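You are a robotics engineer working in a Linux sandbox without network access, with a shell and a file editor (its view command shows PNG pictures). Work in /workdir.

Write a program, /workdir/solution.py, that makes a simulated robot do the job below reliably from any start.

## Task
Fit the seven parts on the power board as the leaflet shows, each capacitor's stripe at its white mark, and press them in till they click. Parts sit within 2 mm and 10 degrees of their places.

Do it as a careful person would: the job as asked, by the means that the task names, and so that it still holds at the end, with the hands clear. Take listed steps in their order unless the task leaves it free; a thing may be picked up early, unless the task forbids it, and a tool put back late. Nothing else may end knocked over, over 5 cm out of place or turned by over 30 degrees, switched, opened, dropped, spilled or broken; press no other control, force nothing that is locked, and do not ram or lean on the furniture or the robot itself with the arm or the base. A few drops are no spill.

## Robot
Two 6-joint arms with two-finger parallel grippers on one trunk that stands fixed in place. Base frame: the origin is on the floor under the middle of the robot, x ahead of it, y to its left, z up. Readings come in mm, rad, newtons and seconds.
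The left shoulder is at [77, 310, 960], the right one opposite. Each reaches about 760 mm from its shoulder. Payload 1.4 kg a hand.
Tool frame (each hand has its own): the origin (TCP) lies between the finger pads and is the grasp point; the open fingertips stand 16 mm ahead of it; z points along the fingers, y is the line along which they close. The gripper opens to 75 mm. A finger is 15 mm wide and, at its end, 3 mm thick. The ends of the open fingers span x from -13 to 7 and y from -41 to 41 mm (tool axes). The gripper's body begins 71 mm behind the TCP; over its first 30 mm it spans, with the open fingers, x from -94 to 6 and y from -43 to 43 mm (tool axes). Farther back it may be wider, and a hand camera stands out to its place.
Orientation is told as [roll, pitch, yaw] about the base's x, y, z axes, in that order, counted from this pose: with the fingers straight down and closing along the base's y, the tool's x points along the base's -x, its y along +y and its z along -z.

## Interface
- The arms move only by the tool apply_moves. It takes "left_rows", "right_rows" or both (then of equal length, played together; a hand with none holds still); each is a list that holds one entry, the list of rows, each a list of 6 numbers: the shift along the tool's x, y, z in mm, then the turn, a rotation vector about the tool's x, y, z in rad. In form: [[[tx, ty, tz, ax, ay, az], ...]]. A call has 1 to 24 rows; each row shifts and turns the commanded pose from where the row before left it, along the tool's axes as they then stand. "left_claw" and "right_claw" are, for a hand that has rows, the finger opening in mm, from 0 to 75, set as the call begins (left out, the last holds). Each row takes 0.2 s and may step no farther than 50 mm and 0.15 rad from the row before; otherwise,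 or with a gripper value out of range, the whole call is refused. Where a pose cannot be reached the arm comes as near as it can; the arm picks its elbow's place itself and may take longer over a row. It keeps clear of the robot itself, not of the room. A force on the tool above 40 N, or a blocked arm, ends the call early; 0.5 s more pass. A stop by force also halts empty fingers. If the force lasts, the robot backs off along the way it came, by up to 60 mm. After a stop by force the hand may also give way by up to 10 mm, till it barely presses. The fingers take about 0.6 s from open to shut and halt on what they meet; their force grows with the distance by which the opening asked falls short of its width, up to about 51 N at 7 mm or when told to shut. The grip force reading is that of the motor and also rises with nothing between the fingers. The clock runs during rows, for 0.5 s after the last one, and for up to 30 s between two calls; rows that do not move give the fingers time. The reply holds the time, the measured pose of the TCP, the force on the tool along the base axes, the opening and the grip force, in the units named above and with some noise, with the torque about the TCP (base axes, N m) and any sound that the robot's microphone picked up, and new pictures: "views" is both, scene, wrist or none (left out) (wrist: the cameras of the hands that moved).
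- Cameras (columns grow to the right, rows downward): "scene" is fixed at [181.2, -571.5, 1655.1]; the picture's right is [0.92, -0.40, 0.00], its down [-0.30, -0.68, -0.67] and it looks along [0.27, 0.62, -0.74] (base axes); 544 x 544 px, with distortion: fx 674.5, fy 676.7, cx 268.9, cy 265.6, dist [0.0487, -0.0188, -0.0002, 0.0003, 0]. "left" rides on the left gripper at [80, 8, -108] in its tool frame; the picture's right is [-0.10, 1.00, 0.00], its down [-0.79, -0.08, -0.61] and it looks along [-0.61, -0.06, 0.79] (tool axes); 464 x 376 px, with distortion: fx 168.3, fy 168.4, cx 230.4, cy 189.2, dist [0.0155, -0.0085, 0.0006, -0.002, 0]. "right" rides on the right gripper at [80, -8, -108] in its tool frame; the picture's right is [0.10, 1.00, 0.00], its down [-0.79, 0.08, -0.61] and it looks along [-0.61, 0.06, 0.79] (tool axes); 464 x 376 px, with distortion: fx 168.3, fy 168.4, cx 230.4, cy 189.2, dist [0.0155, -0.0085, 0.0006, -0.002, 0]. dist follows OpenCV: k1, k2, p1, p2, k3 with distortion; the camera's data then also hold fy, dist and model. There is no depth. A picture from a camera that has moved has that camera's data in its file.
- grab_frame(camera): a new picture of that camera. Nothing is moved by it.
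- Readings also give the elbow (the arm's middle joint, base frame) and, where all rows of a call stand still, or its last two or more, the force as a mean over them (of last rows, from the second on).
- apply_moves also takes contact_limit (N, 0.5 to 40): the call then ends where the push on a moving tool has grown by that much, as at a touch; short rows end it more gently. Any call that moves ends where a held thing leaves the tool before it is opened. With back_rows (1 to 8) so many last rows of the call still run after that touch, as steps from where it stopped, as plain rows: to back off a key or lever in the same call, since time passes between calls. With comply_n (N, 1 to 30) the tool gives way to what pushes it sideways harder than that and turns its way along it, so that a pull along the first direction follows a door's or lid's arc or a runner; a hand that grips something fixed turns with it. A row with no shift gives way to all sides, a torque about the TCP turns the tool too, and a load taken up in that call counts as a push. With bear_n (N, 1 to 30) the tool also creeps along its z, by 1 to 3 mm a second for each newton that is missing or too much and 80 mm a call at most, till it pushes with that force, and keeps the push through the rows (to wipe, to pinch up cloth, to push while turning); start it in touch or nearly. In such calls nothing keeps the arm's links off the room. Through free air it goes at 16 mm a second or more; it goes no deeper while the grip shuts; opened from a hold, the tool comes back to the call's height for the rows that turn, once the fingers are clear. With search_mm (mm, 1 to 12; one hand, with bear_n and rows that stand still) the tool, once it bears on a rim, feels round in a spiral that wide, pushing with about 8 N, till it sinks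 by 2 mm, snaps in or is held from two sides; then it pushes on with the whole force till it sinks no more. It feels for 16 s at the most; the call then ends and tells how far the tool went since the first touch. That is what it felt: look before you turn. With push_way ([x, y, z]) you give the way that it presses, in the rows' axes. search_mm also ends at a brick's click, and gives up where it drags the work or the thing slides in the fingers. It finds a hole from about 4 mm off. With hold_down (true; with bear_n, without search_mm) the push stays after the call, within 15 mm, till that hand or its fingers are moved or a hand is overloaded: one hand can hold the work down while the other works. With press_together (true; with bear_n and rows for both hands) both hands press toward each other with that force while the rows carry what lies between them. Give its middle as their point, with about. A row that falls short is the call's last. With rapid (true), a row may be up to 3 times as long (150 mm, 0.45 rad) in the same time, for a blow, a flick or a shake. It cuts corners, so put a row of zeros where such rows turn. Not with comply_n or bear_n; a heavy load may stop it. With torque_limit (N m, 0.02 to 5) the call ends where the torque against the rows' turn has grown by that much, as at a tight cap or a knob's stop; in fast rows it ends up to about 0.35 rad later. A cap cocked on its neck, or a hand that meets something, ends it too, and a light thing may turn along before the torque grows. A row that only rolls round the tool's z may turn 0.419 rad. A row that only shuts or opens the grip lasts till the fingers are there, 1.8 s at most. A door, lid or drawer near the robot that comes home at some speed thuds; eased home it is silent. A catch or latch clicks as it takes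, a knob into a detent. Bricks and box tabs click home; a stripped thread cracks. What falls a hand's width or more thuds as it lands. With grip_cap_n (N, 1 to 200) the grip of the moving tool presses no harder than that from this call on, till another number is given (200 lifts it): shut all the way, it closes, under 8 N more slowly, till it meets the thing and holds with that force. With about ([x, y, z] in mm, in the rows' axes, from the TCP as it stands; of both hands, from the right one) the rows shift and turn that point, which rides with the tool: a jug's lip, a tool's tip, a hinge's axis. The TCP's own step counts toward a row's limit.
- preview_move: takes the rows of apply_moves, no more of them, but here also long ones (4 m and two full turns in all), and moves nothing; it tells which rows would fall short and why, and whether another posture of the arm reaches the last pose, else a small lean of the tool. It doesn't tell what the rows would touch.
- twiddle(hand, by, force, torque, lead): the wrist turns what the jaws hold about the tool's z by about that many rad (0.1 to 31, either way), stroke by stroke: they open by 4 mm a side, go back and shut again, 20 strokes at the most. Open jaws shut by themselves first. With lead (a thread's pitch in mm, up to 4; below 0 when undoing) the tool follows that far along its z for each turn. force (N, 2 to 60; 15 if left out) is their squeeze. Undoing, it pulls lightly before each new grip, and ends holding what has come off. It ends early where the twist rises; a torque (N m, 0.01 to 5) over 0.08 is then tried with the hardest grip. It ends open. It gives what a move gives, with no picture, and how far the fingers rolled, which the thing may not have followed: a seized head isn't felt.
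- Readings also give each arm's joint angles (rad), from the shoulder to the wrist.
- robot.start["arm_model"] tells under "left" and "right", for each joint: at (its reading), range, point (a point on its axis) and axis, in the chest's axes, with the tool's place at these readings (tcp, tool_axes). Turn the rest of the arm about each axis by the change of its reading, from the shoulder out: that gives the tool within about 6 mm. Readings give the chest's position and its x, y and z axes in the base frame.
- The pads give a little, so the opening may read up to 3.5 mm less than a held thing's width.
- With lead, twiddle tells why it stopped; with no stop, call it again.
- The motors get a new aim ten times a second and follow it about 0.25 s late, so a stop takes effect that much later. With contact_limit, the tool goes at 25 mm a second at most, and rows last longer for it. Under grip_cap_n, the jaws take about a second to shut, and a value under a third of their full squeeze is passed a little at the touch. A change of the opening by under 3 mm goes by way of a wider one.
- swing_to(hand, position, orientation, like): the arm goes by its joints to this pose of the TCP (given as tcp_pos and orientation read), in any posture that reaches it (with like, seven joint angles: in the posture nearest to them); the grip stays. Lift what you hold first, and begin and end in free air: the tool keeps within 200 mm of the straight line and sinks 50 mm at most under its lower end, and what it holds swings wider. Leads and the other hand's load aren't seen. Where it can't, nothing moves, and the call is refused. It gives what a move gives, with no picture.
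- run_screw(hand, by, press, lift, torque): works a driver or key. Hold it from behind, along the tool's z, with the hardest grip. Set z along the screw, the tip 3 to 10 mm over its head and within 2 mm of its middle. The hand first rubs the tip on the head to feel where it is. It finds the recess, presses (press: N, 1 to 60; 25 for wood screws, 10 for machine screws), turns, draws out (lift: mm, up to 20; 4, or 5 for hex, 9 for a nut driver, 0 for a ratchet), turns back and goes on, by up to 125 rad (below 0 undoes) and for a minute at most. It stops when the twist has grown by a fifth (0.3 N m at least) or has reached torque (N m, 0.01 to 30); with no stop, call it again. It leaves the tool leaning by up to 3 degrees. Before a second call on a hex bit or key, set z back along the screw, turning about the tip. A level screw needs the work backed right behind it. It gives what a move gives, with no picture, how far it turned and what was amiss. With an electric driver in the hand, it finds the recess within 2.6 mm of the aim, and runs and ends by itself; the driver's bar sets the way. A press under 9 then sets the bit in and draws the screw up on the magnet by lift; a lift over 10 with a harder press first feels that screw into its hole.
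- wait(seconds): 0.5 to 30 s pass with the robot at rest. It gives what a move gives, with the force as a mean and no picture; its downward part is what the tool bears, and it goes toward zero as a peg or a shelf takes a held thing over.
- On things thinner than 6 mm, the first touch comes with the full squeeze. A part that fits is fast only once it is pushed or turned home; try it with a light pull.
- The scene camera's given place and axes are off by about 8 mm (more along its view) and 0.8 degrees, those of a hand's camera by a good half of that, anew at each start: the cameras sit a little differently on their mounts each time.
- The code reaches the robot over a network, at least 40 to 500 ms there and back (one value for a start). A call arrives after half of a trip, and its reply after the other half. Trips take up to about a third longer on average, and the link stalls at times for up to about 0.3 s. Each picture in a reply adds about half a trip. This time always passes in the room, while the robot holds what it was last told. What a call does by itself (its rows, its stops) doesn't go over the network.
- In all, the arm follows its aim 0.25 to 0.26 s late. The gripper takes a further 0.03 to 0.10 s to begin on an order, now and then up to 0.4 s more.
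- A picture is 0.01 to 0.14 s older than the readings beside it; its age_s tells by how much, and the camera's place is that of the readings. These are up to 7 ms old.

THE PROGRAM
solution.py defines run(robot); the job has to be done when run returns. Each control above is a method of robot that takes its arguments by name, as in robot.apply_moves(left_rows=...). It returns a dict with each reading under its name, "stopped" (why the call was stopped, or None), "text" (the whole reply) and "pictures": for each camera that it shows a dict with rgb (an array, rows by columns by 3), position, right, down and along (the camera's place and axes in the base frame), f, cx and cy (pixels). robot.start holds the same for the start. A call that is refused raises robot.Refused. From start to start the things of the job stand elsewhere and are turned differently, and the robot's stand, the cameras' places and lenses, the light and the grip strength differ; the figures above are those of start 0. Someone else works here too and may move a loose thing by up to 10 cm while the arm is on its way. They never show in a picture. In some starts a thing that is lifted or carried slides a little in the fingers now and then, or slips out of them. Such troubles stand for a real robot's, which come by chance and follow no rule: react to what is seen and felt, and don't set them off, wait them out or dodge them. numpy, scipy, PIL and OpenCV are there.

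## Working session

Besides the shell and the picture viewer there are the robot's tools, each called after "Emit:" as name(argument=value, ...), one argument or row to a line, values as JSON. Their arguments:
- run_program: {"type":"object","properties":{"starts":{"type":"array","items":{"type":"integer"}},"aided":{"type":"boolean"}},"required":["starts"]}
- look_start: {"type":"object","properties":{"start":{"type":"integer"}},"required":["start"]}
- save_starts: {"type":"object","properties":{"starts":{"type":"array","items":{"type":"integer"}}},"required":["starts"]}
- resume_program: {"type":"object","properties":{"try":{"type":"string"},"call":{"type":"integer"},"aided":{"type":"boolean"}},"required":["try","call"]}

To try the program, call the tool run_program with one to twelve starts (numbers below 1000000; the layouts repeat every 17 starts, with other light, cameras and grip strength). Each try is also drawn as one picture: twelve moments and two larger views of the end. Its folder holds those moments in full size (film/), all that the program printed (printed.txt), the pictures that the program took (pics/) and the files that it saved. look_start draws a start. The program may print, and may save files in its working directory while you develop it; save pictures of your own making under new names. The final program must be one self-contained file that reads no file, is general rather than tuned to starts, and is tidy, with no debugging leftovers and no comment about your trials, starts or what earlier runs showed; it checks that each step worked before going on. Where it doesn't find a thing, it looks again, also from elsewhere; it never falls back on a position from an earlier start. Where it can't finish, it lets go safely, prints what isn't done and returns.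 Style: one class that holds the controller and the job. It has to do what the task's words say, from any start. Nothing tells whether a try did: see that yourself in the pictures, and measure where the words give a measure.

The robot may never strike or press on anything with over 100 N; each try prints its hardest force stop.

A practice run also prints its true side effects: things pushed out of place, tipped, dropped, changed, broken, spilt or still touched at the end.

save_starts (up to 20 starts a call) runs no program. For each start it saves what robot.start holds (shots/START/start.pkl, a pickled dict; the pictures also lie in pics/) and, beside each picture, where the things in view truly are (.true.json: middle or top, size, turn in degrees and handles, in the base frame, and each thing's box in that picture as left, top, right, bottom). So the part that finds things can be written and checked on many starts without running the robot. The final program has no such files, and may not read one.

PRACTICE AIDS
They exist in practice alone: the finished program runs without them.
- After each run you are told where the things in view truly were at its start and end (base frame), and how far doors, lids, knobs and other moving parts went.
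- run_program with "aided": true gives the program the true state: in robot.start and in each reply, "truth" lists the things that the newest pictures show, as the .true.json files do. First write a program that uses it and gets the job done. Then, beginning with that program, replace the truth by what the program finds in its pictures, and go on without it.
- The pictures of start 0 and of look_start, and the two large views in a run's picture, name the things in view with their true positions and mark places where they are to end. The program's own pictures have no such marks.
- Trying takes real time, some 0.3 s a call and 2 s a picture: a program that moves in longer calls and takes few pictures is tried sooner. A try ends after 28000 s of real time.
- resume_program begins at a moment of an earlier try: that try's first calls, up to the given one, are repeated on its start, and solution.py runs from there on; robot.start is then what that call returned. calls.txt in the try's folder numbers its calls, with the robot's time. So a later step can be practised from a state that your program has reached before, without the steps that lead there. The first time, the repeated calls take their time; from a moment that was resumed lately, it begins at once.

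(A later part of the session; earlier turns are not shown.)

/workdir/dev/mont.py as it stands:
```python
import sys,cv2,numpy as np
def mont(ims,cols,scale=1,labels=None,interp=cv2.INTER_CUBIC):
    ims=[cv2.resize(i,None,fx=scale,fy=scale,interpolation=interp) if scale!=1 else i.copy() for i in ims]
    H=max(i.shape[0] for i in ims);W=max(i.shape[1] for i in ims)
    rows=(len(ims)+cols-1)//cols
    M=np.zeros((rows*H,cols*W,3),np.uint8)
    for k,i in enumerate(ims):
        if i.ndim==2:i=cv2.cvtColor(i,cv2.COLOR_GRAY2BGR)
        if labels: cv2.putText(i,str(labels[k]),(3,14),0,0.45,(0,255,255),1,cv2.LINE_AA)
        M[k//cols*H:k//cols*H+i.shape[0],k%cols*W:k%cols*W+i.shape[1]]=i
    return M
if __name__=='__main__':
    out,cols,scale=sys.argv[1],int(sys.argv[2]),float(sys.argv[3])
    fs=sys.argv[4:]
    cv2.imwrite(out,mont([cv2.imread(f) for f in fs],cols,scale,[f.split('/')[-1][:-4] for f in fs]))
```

```bash
cd /workdir; cat src/65_survey*
```

```text
    # ------------------------------------------------------------ the survey of the table

    def own_hand(self, view, rays, grow=2.5, turned=np.eye(4)):
        """Depth at which rays of a view meet its own hand."""
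        eye = self.eye(view.hand) @ turned
        palm = slab("black", (-100, FLAT_X + grow), (-70, 70), (-100, PALM_Z + grow))
        return np.minimum(finger_depth(rays, eye, view.opening, grow), cast([palm], rays, eye)[0])

    def shows_fixtures(self, camera, rays, names):
        """Tells for a camera's rays whether they meet one of these fixtures."""
        hit = np.zeros(rays.shape[:2], bool)
        for box in (self.fixtures[name] for name in names if name in self.fixtures):
            solid = slab("black", *np.c_[-box.half - 1.5, box.half + 1.5])
            hit |= cast([solid], rays, box.back @ camera)[1] >= 0
        return hit

    def shows_block_sides(self, camera, rays):
        """Tells for a camera's rays whether they meet a block's side or come close to that."""
        hit = np.zeros(rays.shape[:2], bool)
        for box in (self.fixtures[name] for name in BLOCKS if name in self.fixtures):
            outer, top = (slab("pink", *np.c_[-box.half, box.half] + grow)
                          for grow in ((-2, 2), ((2, -2), (2, -2), (15.9, 0))))
            hit |= (cast([outer], rays, box.back @ camera)[1] >= 0) & (cast([top], rays, box.back @ camera)[1] < 0)
        return hit

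    def table_maps(self, views, share, heights, hidden_by=()):
        """For each height and view, a map that tells the share of a colour there; nan where it isn't seen."""
        maps = []
        for view in views:
            rays = view.lens.rays[::2, ::2]
            hidden = (self.own_hand(view, rays) < np.inf) | self.shows_fixtures(self.camera(view), rays, hidden_by)
            hidden = cv2.resize(hidden.astype(np.uint8), view.lens.size, interpolation=cv2.INTER_NEAREST)
            rgb = blur(balanced(view), 0.6)
            shares = share(rgb) if share else cv2.morphologyEx(
                np.float32(bare_share(rgb, self.shows_block_sides(self.camera(view), view.lens.rays))), cv2.MORPH_CLOSE, np.ones((3, 3)))
            image = np.dstack([shares, 1 - hidden]).astype(np.float32)
            seen = [from_above(view.lens, self.camera(view), image, MAP_X, MAP_Y, height) for height in heights]
            maps.append([np.where(level[..., 1] > 0.99, level[..., 0], np.nan).astype(np.float16) for level in seen])
        return np.array(maps).swapaxes(0, 1)

    def camera_at(self, hand, place, yaw, pitch, roll=0.0):
        """Motor angles that bring the camera to a place, with the tool turned by these degrees."""
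        rotation = tool_pose(place, yaw * DEG, pitch * DEG, roll * DEG)[:3, :3]
        return self.joints_for(hand, pose(rotation, place - rotation @ self.eye(hand)[:3, 3]))

    def look_from(self, hand, q, views):
        self.travel(hand, q, views="wrist")
        views.append(self.look(hand))

    def find_board(self):
        """Looks for the board with both hands, from several places if need be. Gives the views that show it."""
        for back, aside, yaw in ((280, 140, 15), (250, 200, 40), (250, 230, -10)):
            ways = {hand: joint_line(hand, self.joints[hand], self.camera_at(hand, (back, aside * side, 1040), -yaw * side, 18))
                    for hand, side in SIDE.items()}
            self.drive({hand: self.against_friction(hand, way) for hand, way in ways.items()}, 2, views="wrist")
            views = [self.look(hand) for hand in SIDE]
            for view in views:
                green = mean_seen(self.table_maps([view], board_share, [BOARD_Z])[0]) * (MAP_X < 660) * (abs(MAP_Y) < 260)[:, None]
                for _ in range(3 if not self.sightings else 1):
                    if not self.sightings:
                        spot = best_box(green.astype(np.float32), 130, 85, [0.0])[1][:3, 3]
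                        self.board = pose(rot_z(-90 * DEG), (spot[0], spot[1], BOARD_Z))
                        green[norm(map_points() - spot, axis=2) < 70] = 0
                    if self.sight_board(view, 30 if not self.sightings else 60):
                        break
            if self.sightings:
                return views
        raise Mishap("the board isn't to be seen")

    def find_leaflet(self, views):
        """Marks the room that the leaflet takes up: it leans back from the edge where its paper meets the table."""
        paper, teal = (mean_seen(self.table_maps(views, share, [TABLE_Z], HOLDER)[0]) for share in (paper_share, teal_share))
        evidence = (paper - np.minimum(4 * teal, 1)) * (MAP_X > self.board[0, 3])
        score, edge = best_box(evidence, 420, 16, np.arange(-30, 31, 1.5) * DEG, (24, 0, 16))
        self.log("leaflet", score, edge[:3, 3], turn_of(edge)[2] / DEG)  #DBG
        if score > 0.4:
            self.fixtures["leaflet"] = fixture(edge @ shift(-10) @ pose(rot_y(23 * DEG)) @ shift(80, 0, 150), (80, 214, 155))

    def calibrate_arms(self, views):
        """Shows the board to each hand in postures that differ as much as they can."""
        for hand in SIDE:
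            self.park(OTHER[hand])
            aims = [aimed_camera(self.board[:3, 3], *way) for way in itertools.product(
                (150, 210), (30, 45, 60), range(-100, 101, 20), (22, 32), [0], (-35, 0, 35))]
            options = [(q, aim) for aim in aims for q in [self.joints_to_see(hand, aim, 0.12)] if q is not None]
            tried = [self.joints[hand]]
            while options and len(tried) < 14:
                known = sum(seen.hand == hand for seen in self.sightings)
                if known >= 9:
                    break
                if known < 2:
                    options.sort(key=lambda option: -norm(option[0] - tried[-1]))
                else:
                    options.sort(key=lambda option: norm((option[0] - tried) * (2, 1, 1, 1, 1, 1), axis=1).min()
                                 - 0.35 * abs(option[0] - tried[-1]).max())
                q = self.joints_to_see(hand, options.pop()[1])
                if q is not None and self.gap(hand, q) > (25 if known < 4 else 12) and self.route(hand, q):
                    tried.append(q)
                    if self.attempt(self.look_from, hand, q, views):
                        self.sight_board(views[-1], 30 if known < 4 else 15)
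                        self.mark_holder()
            if sum(seen.hand == hand for seen in self.sightings) < 4:
                raise Mishap(f"the {hand} hand's camera doesn't make out the board")

    def mark_holder(self):
        self.fixtures["holder"] = fixture(self.board @ shift(z=-15), (84, 59, 15))
        self.fixtures["tabs"] = fixture(self.board @ shift(z=-27), (108, 13, 3))

    def find_block(self, hand, views):
        """Marks the parts block on a hand's side of the board."""
        pink, teal = (mean_seen(self.table_maps(views, share, [BLOCK_Z], HOLDER)[0]) for share in (pink_share, teal_share))
        evidence = np.minimum(2 * pink, 1) - np.minimum(3 * teal, 1)
        evidence[(MAP_Y - self.board[1, 3]) * SIDE[hand] < -10] = 0
        yaw = turn_of(best_box(evidence, 200, 56, np.arange(-180, 0, 8) * DEG)[1])[2]
        score, frame = best_box(evidence, 200, 56, yaw + np.arange(-5, 6) * DEG, (6, 6, 6))
        self.log("block", hand, score, frame[:3, 3], turn_of(frame)[2] / DEG)  #DBG
        self.fixtures.pop(hand + " block", None)
        if score > 0.5:
            self.fixtures[hand + " block"] = fixture(frame @ shift(z=8), (28, 100, 8))

    def find_spots(self, views):
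        """Places where something lies that isn't known yet, the likeliest first."""
        ground = map_points()
        away = {name: box_distance(carry(box.back, ground)[..., :2], box.half[:2]) for name, box in self.fixtures.items()}
        off_block = np.min([away[name] for name in BLOCKS if name in away] + [np.full(ground.shape[:2], 300.0)], 0)
        weights = np.array([norm(ground - self.camera(view)[:3, 3], axis=2) ** -4 for view in views], np.float32)
        levels = []
        for maps in self.table_maps(views, None, [TABLE_Z + 6, BLOCK_Z + 5], BACKDROPS):
            seen = np.isfinite(maps) * weights
            taken = 1 - np.nansum(maps * seen, 0) / (seen.sum(0) + 1e-30)
            levels.append(np.where(seen.sum(0) > 1.15 * seen.max(0), taken, np.nan))
        taken = np.fmax(np.where(off_block > 0, levels[0], np.nan), levels[1])
        open_table = np.pad((taken < 0.3).astype(np.uint8), 30)
        open_table = cv2.morphologyEx(open_table, cv2.MORPH_CLOSE, np.ones((41, 41)))[30:-30, 30:-30]
        self.open_table |= open_table > 0
        taken = ramp(np.nan_to_num(taken), 0.5, 0.9) * cv2.erode(open_table, np.ones((7, 7)), borderValue=0)
        taken *= np.min([away[name] for name in SURROUNDINGS], 0) > 10
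        for part in self.parts:
            if part.pose is not None:
                middle = carry(part.pose, part.kind.middle)
                taken[part_distance(part.kind, carry(inv(part.pose), map_points(middle[2]))) < 6] = 0
        taken = blur(taken.astype(np.float32), 2.2) * np.interp(off_block, (70, 200), (1, 0.6))
        self.taken = taken  #DBG
        spots = []
        for _ in range(12):
            cell = np.unravel_index(taken.argmax(), taken.shape)
            if taken[cell] < 0.25:
                break
            spots.append(np.r_[ground[cell][:2], BLOCK_Z + 8 if off_block[cell] < 5 else TABLE_Z + 12])
            taken = taken * (norm(ground - ground[cell], axis=2) > 22)
        return spots

    def survey(self):
        views = [self.view(hand, self.robot.start["pictures"][hand]) for hand in SIDE]
        first = self.find_board()
        self.mark_holder()
        self.find_leaflet([view for view in first if view.on_board is not None])
        views += first
        with self.keeping_high():
            self.calibrate_arms(views)
        self.find_leaflet(views)

    @contextlib.contextmanager
    def keeping_high(self):
        """Keeps the hands above any part that isn't found yet."""
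        self.fixtures[UNSEEN] = fixture(shift(480, 0, TABLE_Z), (330, 650, 42))
        try:
            yield
        finally:
            del self.fixtures[UNSEEN]

    def table_shot(self, view, centre, radius, step, skip=None):
        """A shot of a place on the table, with the bare table and blocks as its ground."""
        shot = make_shot(view, self.camera(view), centre, radius, step)
        shot.usable &= self.own_hand(view, shot.rays, turned=shot.turned) == np.inf
        shot.usable &= ~self.shows_fixtures(shot.camera, shot.rays, BACKDROPS)
        for part in self.parts_near(centre, skip):
            shot.cover = np.minimum(shot.cover, cast(grown(part.kind, 1.5), shot.rays, inv(part.pose) @ shot.camera)[0])
        bare = bare_share(blur(shot.rgb, 0.6), self.shows_block_sides(shot.camera, shot.rays)) > 0.5
        bare = cv2.distanceTransform(bare.astype(np.uint8), cv2.DIST_L2, 3) > 1.9 / shot.step
        bare = cv2.dilate(bare.astype(np.uint8), np.ones((3, 3))) > 0
        shot.ground = ground_of(shot, bare & shot.usable & (shot.cover == np.inf))
        return shot

    def in_plain_sight(self, place, eye):
        """Tells whether the fixtures and the known parts leave a place to be seen from the point eye."""
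        way = unit(eye - place)
        before = place + way * np.arange(12, 90, 4)[:, None]
        behind = place - way * np.linspace(0, (place[2] - TABLE_Z) / max(way[2], 0.2), 5)[:, None]
        gaps = [box_distance(carry(box.back, np.vstack([before, behind]) if name in BACKDROPS else before), box.half) - 3
                for name, box in self.fixtures.items() if name != UNSEEN]
        gaps += [part_distance(part.kind, carry(inv(part.pose), before)) for part in self.parts_near(place)
                 if norm(carry(part.pose, part.kind.middle) - place) > 12]
        return np.hstack(gaps).min() > 0

    def views_of(self, place, views, count):
        """The views that show a place best, from different sides, each with its direction and distance."""
        options = []
        for view in views:
            camera = self.camera(view)
            if in_picture(view.lens, project(view.lens, camera, place), 15).all():
                local = (place - camera[:3, 3]) @ camera[:3, :3]
                if self.own_hand(view, np.float32(local[:2] / local[2]).reshape(1, 1, 2), 9)[0, 0] == np.inf:
                    distance = norm(local) * (1 if self.in_plain_sight(place, camera[:3, 3]) else 2.5)
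                    options.append((view, unit(camera[:3, 3] - place), distance))
        chosen = []
        while options and len(chosen) < count:
            options.sort(key=lambda option: -option[2] * (1 + 1.5 * max([option[1] @ way for _, way, _ in chosen] + [0]) ** 4))
            chosen.append(options.pop())
        return chosen

    def polish(self, fits, views, step, tilt, drop, skip=None):
        """Refines guesses at what lies in one place, all on the same shots."""
        middles = np.array([carry(fit.pose, fit.kind.middle) for fit in fits])
        centre = middles.mean(0)
        radius = max(norm(middle - centre) + fit.kind.radius for middle, fit in zip(middles, fits)) + 2
        shots = [self.table_shot(view, centre, radius, step, skip) for view in views]
        self.shots = shots  #DBG
        return [refine(fit.kind, fit.pose, shots, lying_prior(fit.kind, tilt, drop), (0.8, 0, 0, 0)) for fit in fits]

    def identify(self, place, views, kinds, reach=12.0):
        """Fits parts of these kinds to what lies near a place. Gives the fits, the best first."""
        views = [view for view, _, _ in self.views_of(place, views, 4)]
        shots = [self.table_shot(view, place, reach + 26, SCAN_STEP) for view in views]
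        guesses = distinct([guess for kind in kinds if views for guess in lying_guesses(kind, shots, place, reach, 5)], 10)
        if not guesses:
            return []
        fits = distinct(self.polish([guess for guess in guesses if guess.cost < 0.4 * guesses[0].cost], views, 1.3, 0.15, 3), 3)
        best = fits[0]
        twins = [Record(kind=best.kind, pose=best.pose @ twin) for twin in best.kind.twins]
        fits = distinct(fits + self.polish(twins, views, 1.3, 0.15, 3), 5)
        return distinct([fit for fit in self.polish(fits, views, 0.65, 0.03, 1.2)
                         if TABLE_Z - 8 < carry(fit.pose, fit.kind.points)[:, 2].min() < BLOCK_Z + 8], 5)

    def name_spots(self, views, least_gains, hints=()):
        """Finds out which of the missing parts the views show, the plainest cases first."""
        spots = [Record(place=place, tried_with=0) for place in [*hints, *self.find_spots(views)]]
        for least, spot in itertools.product(least_gains, spots):
            missing = self.missing()
            if not missing or any(part_distance(part.kind, carry(inv(part.pose), spot.place)) < 7
                                  for part in self.parts_near(spot.place)):
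                continue
            if spot.tried_with != len(missing):
                spot.tried_with = len(missing)
                spot.fits = self.identify(spot.place, views, {part.kind.name: part.kind for part in missing}.values())
                self.log("spot", spot.place, [(fit.kind.name, int(fit.cost), round(fit.miss, 2), int(fit.area)) for fit in spot.fits])  #DBG
            if spot.fits and spot.fits[0].miss < 0.45 and spot.fits[0].cost < -least * spot.fits[0].area:
                part = next(part for part in missing if part.kind is spot.fits[0].kind)
                part.pose, part.views = weigh(part, spot.fits).pose, views
                part.fits, part.shots = spot.fits, self.shots  #DBG
                self.log("NAMED", part.kind.name, self.versus(part.kind, part.pose), [int(way.cost) for way in part.ways])  #DBG

    def missing(self):
        return [part for part in self.parts if part.pose is None and not self.holder(part)]

    def holder(self, part):
        return next((hand for hand, held in self.held.items() if held and held.part is part), None)

    def hand_for(self, place):
        return "left" if place[1] > self.board[1, 3] / 2 else "right"

    def look_at(self, hand, places, views, distances=(100, 120, 145, 170), spread=80 * DEG):
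        """Takes pictures till each place is seen from within these distances and from sides that far apart."""
        for place in places:
            for _ in range(3):
                sides = [unit(way[:2]) for _, way, distance in self.views_of(place, views, 6) if distance < distances[-1] + 10]
                if any(a @ b < math.cos(spread) for a in sides for b in sides):
                    break

                def cost(eye):
                    return (norm(eye - place) / 70 + max([unit((eye - place)[:2]) @ side for side in sides] + [-1])
                            + 2 * (not self.in_plain_sight(place, eye)))

                q = self.viewpoint(hand, place, cost, distances, (40, 52, 64))
                if q is None or any(view.hand == hand and abs(view.q - q).max() < 0.1 for view in views):
                    break
                self.attempt(self.look_from, hand, q, views)

    def look_at_spots(self, hand, views, count=3):
        spots = [place for place in (self.find_spots(views) if views else ()) if self.hand_for(place) == hand]
        if spots:
            self.park(OTHER[hand])
        self.look_at(hand, sorted(spots[:count], key=lambda place: place[0]), views)

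    def look_over(self, hand, views):
        """Looks at a hand's side of the table: from above for the block, then closely at what lies there."""
        self.park(OTHER[hand])
        first = len(views)
        self.look_at(hand, [np.array([450, self.board[1, 3] + 210 * SIDE[hand], BLOCK_Z])], views, (240, 290), 50 * DEG)
        if len(views) > first:
            self.find_block(hand, views[first:])
            self.look_at_spots(hand, views, 6)
            self.find_block(hand, views[first:])

    def look_around(self, hand, views):
        """Looks closely at all of a hand's side of the table."""
        self.park(OTHER[hand])
        places = [(330, 90), (330, 290), (450, 330), (580, 290), (580, 90), (450, 180)]
        self.look_at(hand, [np.array([x, self.board[1, 3] / 2 + y * SIDE[hand], BLOCK_Z]) for x, y in places],
                     views, (150, 200), 50 * DEG)
        self.look_at_spots(hand, views, 5)

    def find_parts(self, hands):
        """Looks ever more widely for the parts that are missing, first on these hands' sides."""
        views = []
        with self.keeping_high():
            for look, gains in ((self.look_over, (0.9, 0.5)), (self.look_at_spots, (0.9, 0.5)), (self.look_around, (0.9, 0.5, 0.1))):
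                known = len(views)
                for hand in hands if self.missing() else ():
                    look(hand, views)
                if len(views) > known:
                    self.name_spots(views, gains)

    def find_again(self, part):
        """Looks for a part that isn't in its place: where it was seen last, then on that side, then on both."""
        place, part.last_seen = part.last_seen, None
        if place is None:
            self.find_parts(list(SIDE))
        else:
            hand, views, place = self.hand_for(place), [], np.r_[place[:2], TABLE_Z + 12]
            self.park(OTHER[hand])
            with self.keeping_high():
                self.look_at(hand, [place], views)
                self.look_at_spots(hand, views, 1)
                if views:
                    self.name_spots(views, (0.9, 0.5), [place])
            if part.pose is None:
                self.find_parts([hand])
        if part.pose is None:
            raise Mishap(f"the {part.kind.name} isn't to be seen")

    def forget_side(self, hand):
        """Forgets the loose parts on a hand's side, where something has been moved, and finds them anew."""
        for part in self.parts:
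            if part.pose is not None and not part.seated and self.hand_for(part.pose[:3, 3]) == hand:
                part.pose = None
        self.find_parts([hand])
```

```bash
cd /workdir; cat src/68_choose*; cat dev/dbg.py; cat dev/p9.py; cat dev/lib.py
```

```text
    # ------------------------------------------------------------ choosing grasps

    def posture_costs(self, hand, tools, far):
        """Rates a stack of tool poses that are reached from the poses far; inf where the arm can't take them."""
        q, before = self.rough_joints(hand, tools), self.rough_joints(hand, far)
        margin, elbow = np.minimum(leeway(q), leeway(before)), np.minimum(q, before)[:, 2]
        costs = 0.05 / np.maximum(margin, 0.01) + 0.1 / np.maximum(elbow - 0.3, 0.01)
        for failed in self.shunned[hand]:
            costs += 3 * np.exp(-((q - failed) ** 2).sum(1) / 0.2)
        return np.where((margin > 0.065) & (elbow > 0.5), costs, np.inf)

    def grasp_costs(self, hand, frame, grasps, room, back, skip=None):
        """Rates grasps on a part at frame, with the fingers open by room; inf where they can't be taken.

        The tool must also be able to stand back by that shift, or along its own axis if back is a number."""
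        tools = frame @ grasps["tool"]
        lean = np.arccos(np.clip(-tools[:, 2, 2], -1, 1))
        costs = self.posture_costs(hand, tools, tools @ shift(z=-back) if np.isscalar(back) else pose(None, back) @ tools)
        tips = carry(tools, np.array([(FLAT_X, 0, TIP_Z), (FINGER_BACK[-1], 0, TIP_Z)]))
        costs[(lean > 57 * DEG) | (self.fixed_gap(tips).min(1) < -0.3)] = np.inf
        costs += (lean / (45 * DEG)) ** 2 + 40 / grasps["area"]
        tested, gaps = self.some_of(costs, 2500), np.full(len(grasps), -1.0)
        for width in np.unique(grasps["width"][tested]):
            some = tested[grasps["width"][tested] == width]
            gaps[some] = self.hand_gaps(hand, tools[some], round(width + room), skip, BODY_MARGIN)
        return costs + np.where(gaps > -0.3, 3 / np.maximum(gaps, 1.2) + 3 * np.maximum(1.2 - gaps, 0), np.inf)

    def pick_options(self, part, hand, frame):
        """The grasps by which a hand can pick a part up from this pose, and their costs."""
        kind, up = part.kind, frame[2, :3]
        if kind.round and abs(up[2]) < 0.9:
            grasps = spun(self.grasps[kind.name], [math.atan2(up[0], -up[1])])
        else:
            grasps = self.all_grasps(kind)
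        upward = up @ grasps["tool"][:, :3, :3]
        some = (upward[:, 2] < -0.5) & (abs(upward[:, 1]) < 0.65)
        costs = self.grasp_costs(hand, frame, grasps[some], APPROACH_ROOM, STAND_OFF, part) + (upward[some, 1] / 0.3) ** 2
        return grasps[some][costs < np.inf], costs[costs < np.inf]

    def seats(self, part):
        """The poses, in the board's frame, in which a part sits right."""
        return [shift(*part.place) @ pose(rot_z(spin)) for spin in (0, math.pi)[:1 + part.kind.half_turn]]

    def seat_costs(self, part, hand, grasps):
        """Rates grasps for setting a part into the board, for each of its seats."""
        kind, tools = part.kind, grasps["tool"]
        offset = (grasps["centre"] - kind.tips.mean(0)) * (1, 1, 0)
        lever = norm(np.cross(offset, tools[:, :3, 1]), axis=1)
        extra = (lever / 4) ** 2 + kind.round * (1 + tools[:, 1, 0]) * 0.6
        return np.array([self.grasp_costs(hand, self.board @ seat, grasps, RELEASE_ROOM, HOVER * UP, part) + extra
                         for seat in self.seats(part)])

    def some_of(self, costs, count, spread=1.5):
        """Numbers of some of the options that can be taken; the cheaper are the likelier."""
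        chosen = np.argsort(costs - spread * self.chance.gumbel(size=len(costs)))[:count]
        return chosen[costs[chosen] < np.inf]

    def all_grasps(self, kind):
        grasps = self.grasps[kind.name]
        return spun(grasps, np.arange(0, 180, 22.5) * DEG) if kind.round else grasps

    def seat_options(self, part, hand, count):
        """Some of the grasps by which a hand can set a part into the board, and their costs."""
        grasps = self.all_grasps(part.kind)
        grasps = grasps[grasps["tool"][:, 2, 2] < -0.5]
        costs = self.seat_costs(part, hand, grasps).min(0)
        some = self.some_of(costs, count)
        return grasps[some], costs[some]

    def passing_costs(self, hand, give, takes):
        return passing_costs(hand, give, takes, self.eye(OTHER[hand])[:3, 3])

    def aloft_costs(self, hand, tools):
        """Rates tool poses for work in the air: low over the table, so that a part that drops doesn't go far."""
        corners = carry(tools, np.vstack([hand_boxes(hand, 0)[0], (0, 0, TIP_Z), -WRIST_TO_TCP]))
        spare = np.minimum(corners[..., 2] - BOARD_Z - 45, corners[..., 0] - TRUNK_X - 15) - (45, 35, 15, 20, 5, 45)
        costs = self.posture_costs(hand, tools, tools @ shift(z=-STAND_OFF)) + (tools[:, 2, 3] - BOARD_Z - 60) / 150
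        return np.where(spare.min(1) > 0, costs, np.inf)

    def aloft_poses(self, hand):
        """Tool poses between the robot and the board, turned every way, with their costs."""
        costs = self.aloft_costs(hand, self.aloft)
        return self.aloft[costs < np.inf], costs[costs < np.inf]

    def meeting(self, hand, poses, across, opening):
        """The best of a hand's poses for meeting the other hand, which is to stand at across from it."""
        tools, costs = poses
        costs = costs + self.aloft_costs(OTHER[hand], tools @ across)
        for k in np.argsort(costs)[:8]:
            aims = [(hand, tools[k])] + [(OTHER[hand], tools[k] @ across @ shift(z=-back)) for back in (0, STAND_OFF)]
            joints = [self.joints_for(*aim) for aim in aims]
            if costs[k] == np.inf or any(q is None for q in joints):
                continue
            giver, *takers = (self.stance(arm, q, opening) for (arm, _), q in zip(aims, joints))
            if (min(self.room_gap(stance) for stance in (giver, *takers)) > 20
                    and min(self.arms_gap(giver, taker, hands=False) for taker in takers) > 30):
                return Record(cost=costs[k], joints=joints[0])
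        return None

    def best_pass(self, part, hand, gives, costs, passes):
        """The cheapest plan to pass a part on from one of the grasps gives and into the board; None if there is none."""
        some_gives = self.some_of(costs, 120 if passes == 1 else 20)
        gives, costs, count = gives[some_gives], costs[some_gives], min(PAIRS // len(some_gives), 3000)
        if passes == 1:
            takes, later = self.seat_options(part, OTHER[hand], count)
        else:
            takes = self.chance.choice(self.all_grasps(part.kind), count)
            later = 40 / takes["area"]
        totals = costs[:, None] + [self.passing_costs(hand, give, takes) for give in gives] + later + passes * PASSING
        if passes == 2:
            some, (ends, last) = self.some_of(totals.min(0), 120, 0.5), self.seat_options(part, hand, 200)
            onward = [np.min(last + self.passing_costs(OTHER[hand], take, ends), initial=np.inf) for take in takes[some]]
            takes, totals = takes[some], totals[:, some] + onward
        poses, plans, tried = self.aloft_poses(hand), [], []
        for flat in np.argsort(totals, None)[:600]:
            number, take, cost = flat // len(takes), takes[flat % len(takes)], totals.flat[flat]
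            if cost == np.inf or len(tried) > 60 or any(plan.cost < cost + 1.5 for plan in plans):
                break
            across = inv(gives[number]["tool"]) @ take["tool"]
            if all(norm(across[:3, :3] - old) > 0.3 for old in tried):
                tried.append(across[:3, :3])
                meeting = self.meeting(hand, poses, across, take["width"] + APPROACH_ROOM)
                if meeting:
                    plans.append(Record(cost=cost + meeting.cost, hand=hand, number=some_gives[number], take=take,
                                        joints=meeting.joints, seat=None))
        return min(plans, key=lambda plan: plan.cost, default=None)

    def plan(self, part, options, may_lay_down):
        """The cheapest way of a part into the board; options tells for each hand the grasps it may begin with.

        The plan names the hand, the grasp's number and what comes next: the seat, the other hand's grasp, or
        neither, if the part is first to be laid down where it is easier to get at."""
        options, plans = {hand: some for hand, some in options.items() if len(some[0])}, []
        for hand, (grasps, costs) in options.items():
            totals = costs + self.seat_costs(part, hand, grasps)
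            seat, number = np.unravel_index(totals.argmin(), totals.shape)
            plans.append(Record(cost=totals.min(), hand=hand, number=number, take=None, seat=self.seats(part)[seat]))
            if may_lay_down:
                plans.append(Record(cost=costs.min() + LAYING_DOWN + 4 * part.laid_down, hand=hand,
                                    number=costs.argmin(), take=None, seat=None))
        for passes in (1, 2):
            for hand, (grasps, costs) in sorted(options.items(), key=lambda option: option[1][1].min()):
                if all(plan.cost > costs.min() + 2 + passes * (PASSING + 3) for plan in plans):
                    plans += filter(None, [self.best_pass(part, hand, grasps, costs, passes)])
        return min((plan for plan in plans if plan.cost < np.inf), key=lambda plan: plan.cost, default=None)

    def laying_options(self, hand, on_pins=False):
        """Poses on the free table in which a hand can lay down what it holds, and their costs."""
        held = self.held[hand]
        kind, grasp = held.part.kind, grasp_of(held.part.kind, held.grip)
        ground = map_points(TABLE_Z + 40)[::12, ::12]
        spare = cv2.distanceTransform(self.open_table.astype(np.uint8), cv2.DIST_L2, 3)[::12, ::12] * MAP_STEP
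        for box in self.fixtures.values():
            spare = np.minimum(spare, box_distance(carry(box.back, ground), box.half + (0, 0, 40)))
        for part in self.parts_near(ground):
            spare = np.minimum(spare, norm(ground - part.pose[:3, 3], axis=2) - 25)
        free = (spare > 30) & (abs(ground[..., 0] - 390) < 130) & (abs(ground[..., 1]) < 420)
        places, roomy = ground[free], 40 / spare[free]
        ways = np.cross(UP, held.grip[1, :3]) * np.array([[1], [-1]]) if kind.round else kind.rests[1:]
        frames, costs = [], []
        for way, yaw, drop in itertools.product([*ways] + [UP] * on_pins, range(0, 360, 30), (1, 5, 12)):
            rotation = rot_z(yaw * DEG) @ turn_between(unit(way), UP)
            origin = -rotation @ kind.middle * (1, 1, 0) + (drop - 40 - (kind.points @ rotation[2]).min()) * UP
            for k in self.some_of(roomy, 8):
                frames.append(pose(rotation, places[k] + origin))
                costs.append(roomy[k] + 0.4 * drop + 2 * (angle_between(way, held.upward) > 20 * DEG))
        if not frames:
            raise Mishap("there is no free place on the table")
        frames = np.array(frames)
        return frames, costs + self.grasp_costs(hand, frames, np.tile(grasp, len(frames)), RELEASE_ROOM, HOVER * UP)

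    def best_laying(self, hand):
        """The pose in which to lay a part down so that it is easiest to get into the board from there."""
        part = self.held[hand].part
        frames, costs = self.laying_options(hand)
        some, options, origins = self.some_of(costs, 16, 0.6), {}, {}
        if not len(some):
            raise Mishap(f"the {hand} hand can't lay the {part.kind.name} down")
        for picker in SIDE:
            picks = [self.pick_options(part, picker, frames[k]) for k in some]
            origins[picker] = np.repeat(some, [len(grasps) for grasps, _ in picks])
            options[picker] = np.hstack([grasps for grasps, _ in picks]), np.hstack([c for _, c in picks]) + costs[origins[picker]]
        plan = self.plan(part, options, False)
        return frames[origins[plan.hand][plan.number] if plan else costs.argmin()]


import os, pickle, time, threading, sys, json
np.set_printoptions(precision=2, suppress=True, linewidth=220)
def watchdog(seconds):
    t=threading.Timer(seconds,lambda: os._exit(3)); t.daemon=True; t.start()
def _log(self,*a):
    if not hasattr(self,'_out'): self._out=open('out.txt','w')
    print('%.0f'%self.reply['clock'],*[('%.2f'%x if isinstance(x,(float,np.floating)) else x) for x in a],file=self._out,flush=True)
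BoardFitter.log=_log
def deg6(t): return np.asarray(t)*[1,1,1,1/DEG,1/DEG,1/DEG]
def _keep(self,what,*a):
    import copy
    def slim(x):
        if isinstance(x,list): return [slim(y) for y in x]
        if isinstance(x,Record) and hasattr(x,'lens'): x=copy.copy(x);x.lens=None
        return x
    with open('keep.pkl','ab') as o: pickle.dump((what,self.reply['clock'],dict(self.unknowns),self.board,*map(slim,a)),o)
BoardFitter.keep=_keep
def extra(f): return [l for l in f.reply['text'].split('\n') if not l.startswith(('left_','right_','chest','clock','right joints','left joints'))] or ''
ALWAYS=True;LIMIT=1300
def _versus(self,kind,frame):
    """where the truth is against this pose: shift of the centre, yaw and tilt"""
    r=vars(self.robot).get('robot') if isinstance(self.robot,(Record,)) or type(self.robot).__name__=='Tape' else None; exact=r.exact if type(r).__name__=='Fake' else None
    if exact:
        return min((deg6(apart(kind,frame,p@pose(rot_z(s)))) for k,p in exact() if k is kind for s in (0,math.pi)[:1+kind.half_turn]),key=lambda d:norm(d[:3])+norm(d[3:])/20)
    T=[t for t in self.reply.get('truth') or [] if t['name']==kind.name]
    c=carry(frame,(0,0,(kind.height-5)/2))
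    if not T: return ''
    t=min(T,key=lambda t:norm(c-t['centre']))
    return 'vs %s yaw %.0f/%.0f tilt %.0f/%.0f'%(np.round(c-t['centre'],1),np.degrees(np.arctan2(frame[1,0],frame[0,0])),t['yaw'],np.degrees(np.arccos(np.clip(frame[2,2],-1,1))),t['tilt'])
def _safe(self,*a):
    try: return _versus(self,*a)
    except Exception as e: return 'versus? %r'%e
BoardFitter.versus=_safe

def run(robot):
    watchdog(4200)
    f=BoardFitter(Tape(robot))
    try: f.run()
    except Exception:
        import traceback; f.log(traceback.format_exc()); print(traceback.format_exc()[-400:])
    import resource; f.log('END',time.process_time(),f.robot.n,resource.getrusage(0).ru_maxrss//1024,'MB')
import sys,glob,os
sys.path.insert(0,'/workdir/dev')
_src=''.join(open(f).read() for f in sorted(glob.glob('/workdir/src/*.py')))+open('/workdir/dev/dbg.py').read()
open('/tmp/lib_src.py','w').write(_src)
exec(compile(_src,'/tmp/lib_src.py','exec'))
from mont import mont
def offline(start,quiet=True):
    f=BoardFitter(Record(start=start))
    f.log=(lambda *a:None) if quiet else print
    return f
def tape(path):
    f=open(path if path.endswith('.pkl') else path+'/tape.pkl','rb');out=[]
    while True:
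        try: out.append(pickle.load(f))
        except EOFError: return out
def show(kind,frame,shot,size=200,both=True):
    r=compare(kind,frame,shot,slopes=False);back=inv(OPPONENT).T
    to=lambda a:(255*np.clip(a@back,0,1)[...,::-1]**.8).astype(np.uint8)
    d,u=getattr(r,'drawn',(shot.image,shot.usable));d=to(d);d[~u]=d[~u]//2+np.uint8([0,0,90])
    a=cv2.resize(to(shot.image),(size,size),interpolation=cv2.INTER_CUBIC)
    g=((np.arange(size)+.5)/size*len(shot.rays)-.5-shot.half)/shot.f
    dep,lab=cast(kind.solids,np.dstack(np.meshgrid(g,g)).astype(np.float32),inv(frame)@shot.camera)
    l=np.where(lab<0,-1,lab//FACES*4+np.where(lab%FACES>=14,3,np.minimum(lab%FACES,2)))
    for i,s in enumerate(kind.solids):
        if s.axis is not None: l[l==i*4+2]=i*4+1
    e=(l!=np.roll(l,1,0))|(l!=np.roll(l,1,1));e[::2,::2]=e[1::2,1::2]=False;b=a.copy();b[e]=(0,255,0)
    return [b,cv2.resize(d,(size,size),interpolation=cv2.INTER_CUBIC)] if both else [b]
KIND={k.name:k for k,_ in LEAFLET}
def as_truth(fit):
    """centre, tilt of a fit in the truth's terms"""
    k=fit.kind;c=carry(fit.pose,(0,0,(k.height-5)/2));return c,np.degrees(np.arccos(np.clip(fit.pose[2,2],-1,1)))
class Replay:
    """plays a tape back to the program, whatever it asks"""
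    class Refused(Exception): pass
    def __init__(s,path): s.T=tape(path);s.start=s.T[0][4];s.n=0
    def __getattr__(s,name):
        def call(**k):
            s.n+=1;assert s.T[s.n][1]==name,(s.n,name,s.T[s.n][1]);return s.T[s.n][4]
        return call
RUNS={0:'010_start102',1:'010_start103',2:'011_start121',3:'010_start105',4:'010_start106',5:'010_start107',6:'010_start108',7:'010_start109',8:'010_start110',9:'011_start128',10:'010_start112',11:'010_start113',12:'011_start114',13:'011_start115',14:'011_start116',15:'011_start117',16:'011_start118'}
def rows_of(f,h,k,start):
    F=[start]
    for w in k.get(h+'_rows',[[]])[0]: F.append(F[-1]@twist(np.array(w)))
    return F
def dataset(run):
    """fitter with the run's final calibration, and all its views (with tag, n, truth)"""
    run='/workdir/runs/'+RUNS.get(run,run);T=tape(run);f=offline(T[0][4]);V=[];f.T=T;f.paths={}
    for n,name,k,tag,r in T:
        if n:
            F={h:rows_of(f,h,k,f.command[h]) for h in SIDE if h+'_rows' in k};f.paths[n]=F
            f.absorb(r,() if r.get('stopped') else {h:[q for q in (inverse(h,x) for x in F[h][1:]) if q is not None] for h in F})
            for h in F: f.command[h]=f.stopped_at(h,F[h]) if r.get('stopped') else F[h][-1]
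        for h,p in r.get('pictures',{}).items():
            if h in SIDE: v=f.view(h,p);v.tag=tag;v.n=n;v.truth=r.get('truth');V.append(v)
    c=pickle.load(open(run+'/cal.pkl','rb'));f.unknowns,f.board=c[:2]
    if len(c)>2: f.sightings,f.truth=c[2:4]
    return f,V
def overlay(v,cam,polys,scale=2,col=(0,0,255)):
    im=cv2.resize(v.rgb[...,::-1],None,fx=scale,fy=scale,interpolation=cv2.INTER_CUBIC)
    for P in polys:
        P=np.array(P,float);pts=np.vstack([np.linspace(a,b,40) for a,b in zip(P,np.roll(P,-1,0))])
        for x,y in project(v.lens,cam,pts):
            if x>-900: cv2.circle(im,(int((x+.5)*scale),int((y+.5)*scale)),1,col,-1)
    return im
def ds(L):
    start,V,u,b,s,truth,tr=pickle.load(open(f'/tmp/ds{L}.pkl','rb'));f=offline(start);f.unknowns,f.board,f.sightings,f.truth,f.tr=u,b,s,truth,tr
    for v in V:
        v.lens=f.lens[v.hand];v.white=f.white[v.hand]=white_of(v.rgb,f.white[v.hand])
    return f,V
def keeps(d):
    f=open(d+'/keep.pkl','rb');out=[]
    while True:
        try: out.append(pickle.load(f))
        except EOFError: return out
def restore(d):
    f=offline(pickle.load(open(d+'/tape.pkl','rb'))[4]);return f
def kshots(f,k):
    """shots of a kept moment: what, clock, unknowns, board, hand, views, before, after, kind"""
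    what,clock,f.unknowns,f.board,hand,views,before,after,name=k[:9];kind=KIND[name]
    for v in views: v.lens=f.lens[v.hand]
    if what=='confirm':
        f.mark_holder();return kind,[f.table_shot(v,carry(before,kind.middle),kind.radius+9,.65) for v in views]
    f.held[hand]=Record(part=Record(kind=kind),grip=before);S=[f.hand_shot(hand,v) for v in views];f.held[hand]=None
    return kind,S
def ktiles(f,k,size=170,full=False):
    kind,S=kshots(f,k);out=[]
    for s in S:
        fr=k[7]
        if s.slip>1 and k[0]=='inspect':
            r=refine(kind,fr,[s],lambda F:(apart(kind,F,fr),trusting(*[.02]*3,*[.001]*3)),(1,.5,0));fr=pose(None,r.slips[0])@fr
        t=show(kind,fr,s,size);raw=cv2.resize((255*np.clip(s.rgb,0,1)[...,::-1]**.7).astype(np.uint8),(size,size),interpolation=cv2.INTER_CUBIC)
        cv2.putText(t[0],'%s %d'%(k[0][:4],k[1]),(2,12),0,.45,(0,255,255));out+=[raw,t[0]]+([cv2.resize(s.view.rgb[...,::-1],(size,size))] if full else [])
    return out
def grid(tiles,n,path='/tmp/a.png'):
    z=np.zeros_like(tiles[0]);tiles=tiles+[z]*(-len(tiles)%n)
    cv2.imwrite(path,np.vstack([np.hstack(tiles[i:i+n]) for i in range(0,len(tiles),n)]))
def state_at(d,clock=None,n=None):
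    """fitter (current code) at a moment of a run, with the calibration redone from the tape"""
    T=tape(d);f=offline(T[0][4]);f.T=T;f.V=[];f.paths={}
    for i,name,k,tag,r in T:
        if (n is not None and i>n) or (clock is not None and r.get('clock',0)>clock): break
        if i and 'text' in r and 'left_tcp_pos' in r:
            F={h:rows_of(f,h,k,f.command[h]) for h in SIDE if h+'_rows' in k};f.paths[i]=F
            for h in F: f.claw[h]=k[h+'_claw']
            f.absorb(r,() if r.get('stopped') else {h:[q for q in (inverse(h,x) for x in F[h][1:]) if q is not None] for h in F})
            for h in F: f.command[h]=f.stopped_at(h,F[h]) if r.get('stopped') else F[h][-1]
            if name=='swing_to': f.command[k['hand']]=f.read_pose(k['hand'])
        for h,p in r.get('pictures',{}).items():
            if h in SIDE: v=f.view(h,p);v.n=i;v.clock=r.get('clock');v.truth=r.get('truth');f.V.append(v)
    return f
def recal(f,upto=22):
    """redo the calibration from the first views"""
    V=f.V[2:upto];f.board=None
    for v in V[:2]:
        if not f.sightings:
            green=mean_seen(f.table_maps([v],board_share,[BOARD_Z])[0])*(MAP_X<660)*(abs(MAP_Y)<260)[:,None]
            s=best_box(green.astype(np.float32),130,85,[0.0])[1][:3,3];f.board=pose(rot_z(-90*DEG),(s[0],s[1],BOARD_Z))
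        f.sight_board(v,30 if not f.sightings else 60)
    for i,v in enumerate(V[2:]):
        if v.clock<f.tcal: f.sight_board(v,30 if sum(s.hand==v.hand for s in f.sightings)<4 else 15)
    f.mark_holder()
def run15(s):
    p=f'/tmp/r15_{s}.pkl';d=f'/workdir/runs/015_start{s}';f=state_at(d)
    L=[l.split() for l in open(d+'/out.txt') if 'leaflet' in l];f.tcal=float(L[-1][0])+1
    if os.path.exists(p): f.unknowns,f.board,f.sightings=pickle.load(open(p,'rb'));f.mark_holder()
    else: recal(f,30);pickle.dump((f.unknowns,f.board,f.sightings),open(p,'wb'))
    f.find_leaflet([v for v in f.V if v.clock is not None and v.clock<f.tcal]);return f
```

```bash
cd /workdir; cat dev/summ.py; python3 dev/summ.py 016; ls runs | tail -20; ls runs/016_start1745; cat dev/joints.py
```

```text
import sys,glob,re
tot={}
for d in sorted(glob.glob('/workdir/runs/%s_start*'%sys.argv[1])):
    L=open(d+'/out.txt').read().split('\n');s=int(d.split('start')[1]);out=[];cur=None
    for l in L:
        w=l.split()
        if len(w)<2: continue
        if w[1]=='=====': cur=[w[3] if w[2] in('barrel','ring') else w[2][:5],int(w[0]),''];out.append(cur)
        elif cur is None: continue
        elif w[1]=='PICK': cur[2]+='P'
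        elif w[1]=='inspect': cur[2]+='i'
        elif w[1]=='PLAN': cur[2]+='H' if 'pass' in l else 'L' if ' lay ' in l else ''
        elif w[1]=='pressed': cur[2]+='*' if 'snap' in l else '.'
        elif w[1]=='!!!': cur[2]+='!'
        elif w[1]=='!!': cur[2]+='#'
        elif w[1]=='NAMED': cur[2]+='n'
    end=[l for l in L if ' END ' in l]
    print(s,'L%d'%(s%17),'t0=%d'%out[0][1] if out else '',' '.join('%s:%s'%(a,c) for a,b,c in out),'END',end[0].split()[0] if end else '?')
1734 L0 t0=223 jack:Pi* choke:PiHi* small:Pi.........* small:P!P!Piiii!iiLnPiiiiHi* trans:Pi* heat:PiLnPiHi............!i..* large:Pi..* END 1324
1742 L8 t0=210 jack:Pi* choke:Pi.......* small:Pi..* small:PiiiiHii* trans:Pi.* heat:PiHi* large:Pi.........* END 924
1745 L11 t0=208 jack:P!P!P!P!P!P!P!P!P! choke:PiHi* small:Pi* small:Pi............!iii* trans:Pi#!!!! END 1447
1750 L16 t0=183 jack:Pii.........* choke:Pi........* small:Pi* small:Pi* trans:Pi* heat:Pi* large:Pi* END 716
014_start1709
014_start1710
014_start1711
014_start1715
015_start1717
015_start1718
015_start1720
015_start1722
015_start1723
015_start1725
015_start1726
015_start1727
015_start1728
015_start1729
015_start1732
015_start1733
016_start1734
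016_start1742
016_start1745
016_start1750
calls.txt
film
film.png
keep.pkl
out.txt
pics
printed.txt
solution.py
tape.pkl
exec(open('/workdir/dev/lib.py').read())
out=[]
for d in sorted(glob.glob('/workdir/runs/%s_start*'%sys.argv[1])):
    T=tape(d);f=offline(T[0][4]);last=T[0][4]
    for i,name,k,tag,r in T:
        if i and 'text' in r and 'left_tcp_pos' in r:
            F={h:rows_of(f,h,k,f.command[h]) for h in SIDE if h+'_rows' in k}
            q0=dict(f.joints);f.absorb(r)
            for h in F:
                f.command[h]=f.stopped_at(h,F[h]) if r.get('stopped') else F[h][-1]
                if not r.get('stopped') and 'out of reach' not in r['text']:
                    out.append(dict(run=d[-4:],n=i,hand=h,C=solve(h,np.array(F[h])),q0=q0[h],q=f.joints[h],clock=r['clock'],dt=r['clock']-last['clock'],force=r[h+'_ft_force'],claw=k[h+'_claw'],pic='views' in k,text='snap' in r['text']))
            if name=='swing_to': f.command[k['hand']]=f.read_pose(k['hand'])
            last=r
pickle.dump(out,open('/tmp/joints_%s.pkl'%sys.argv[1],'wb'));print(len(out))
```

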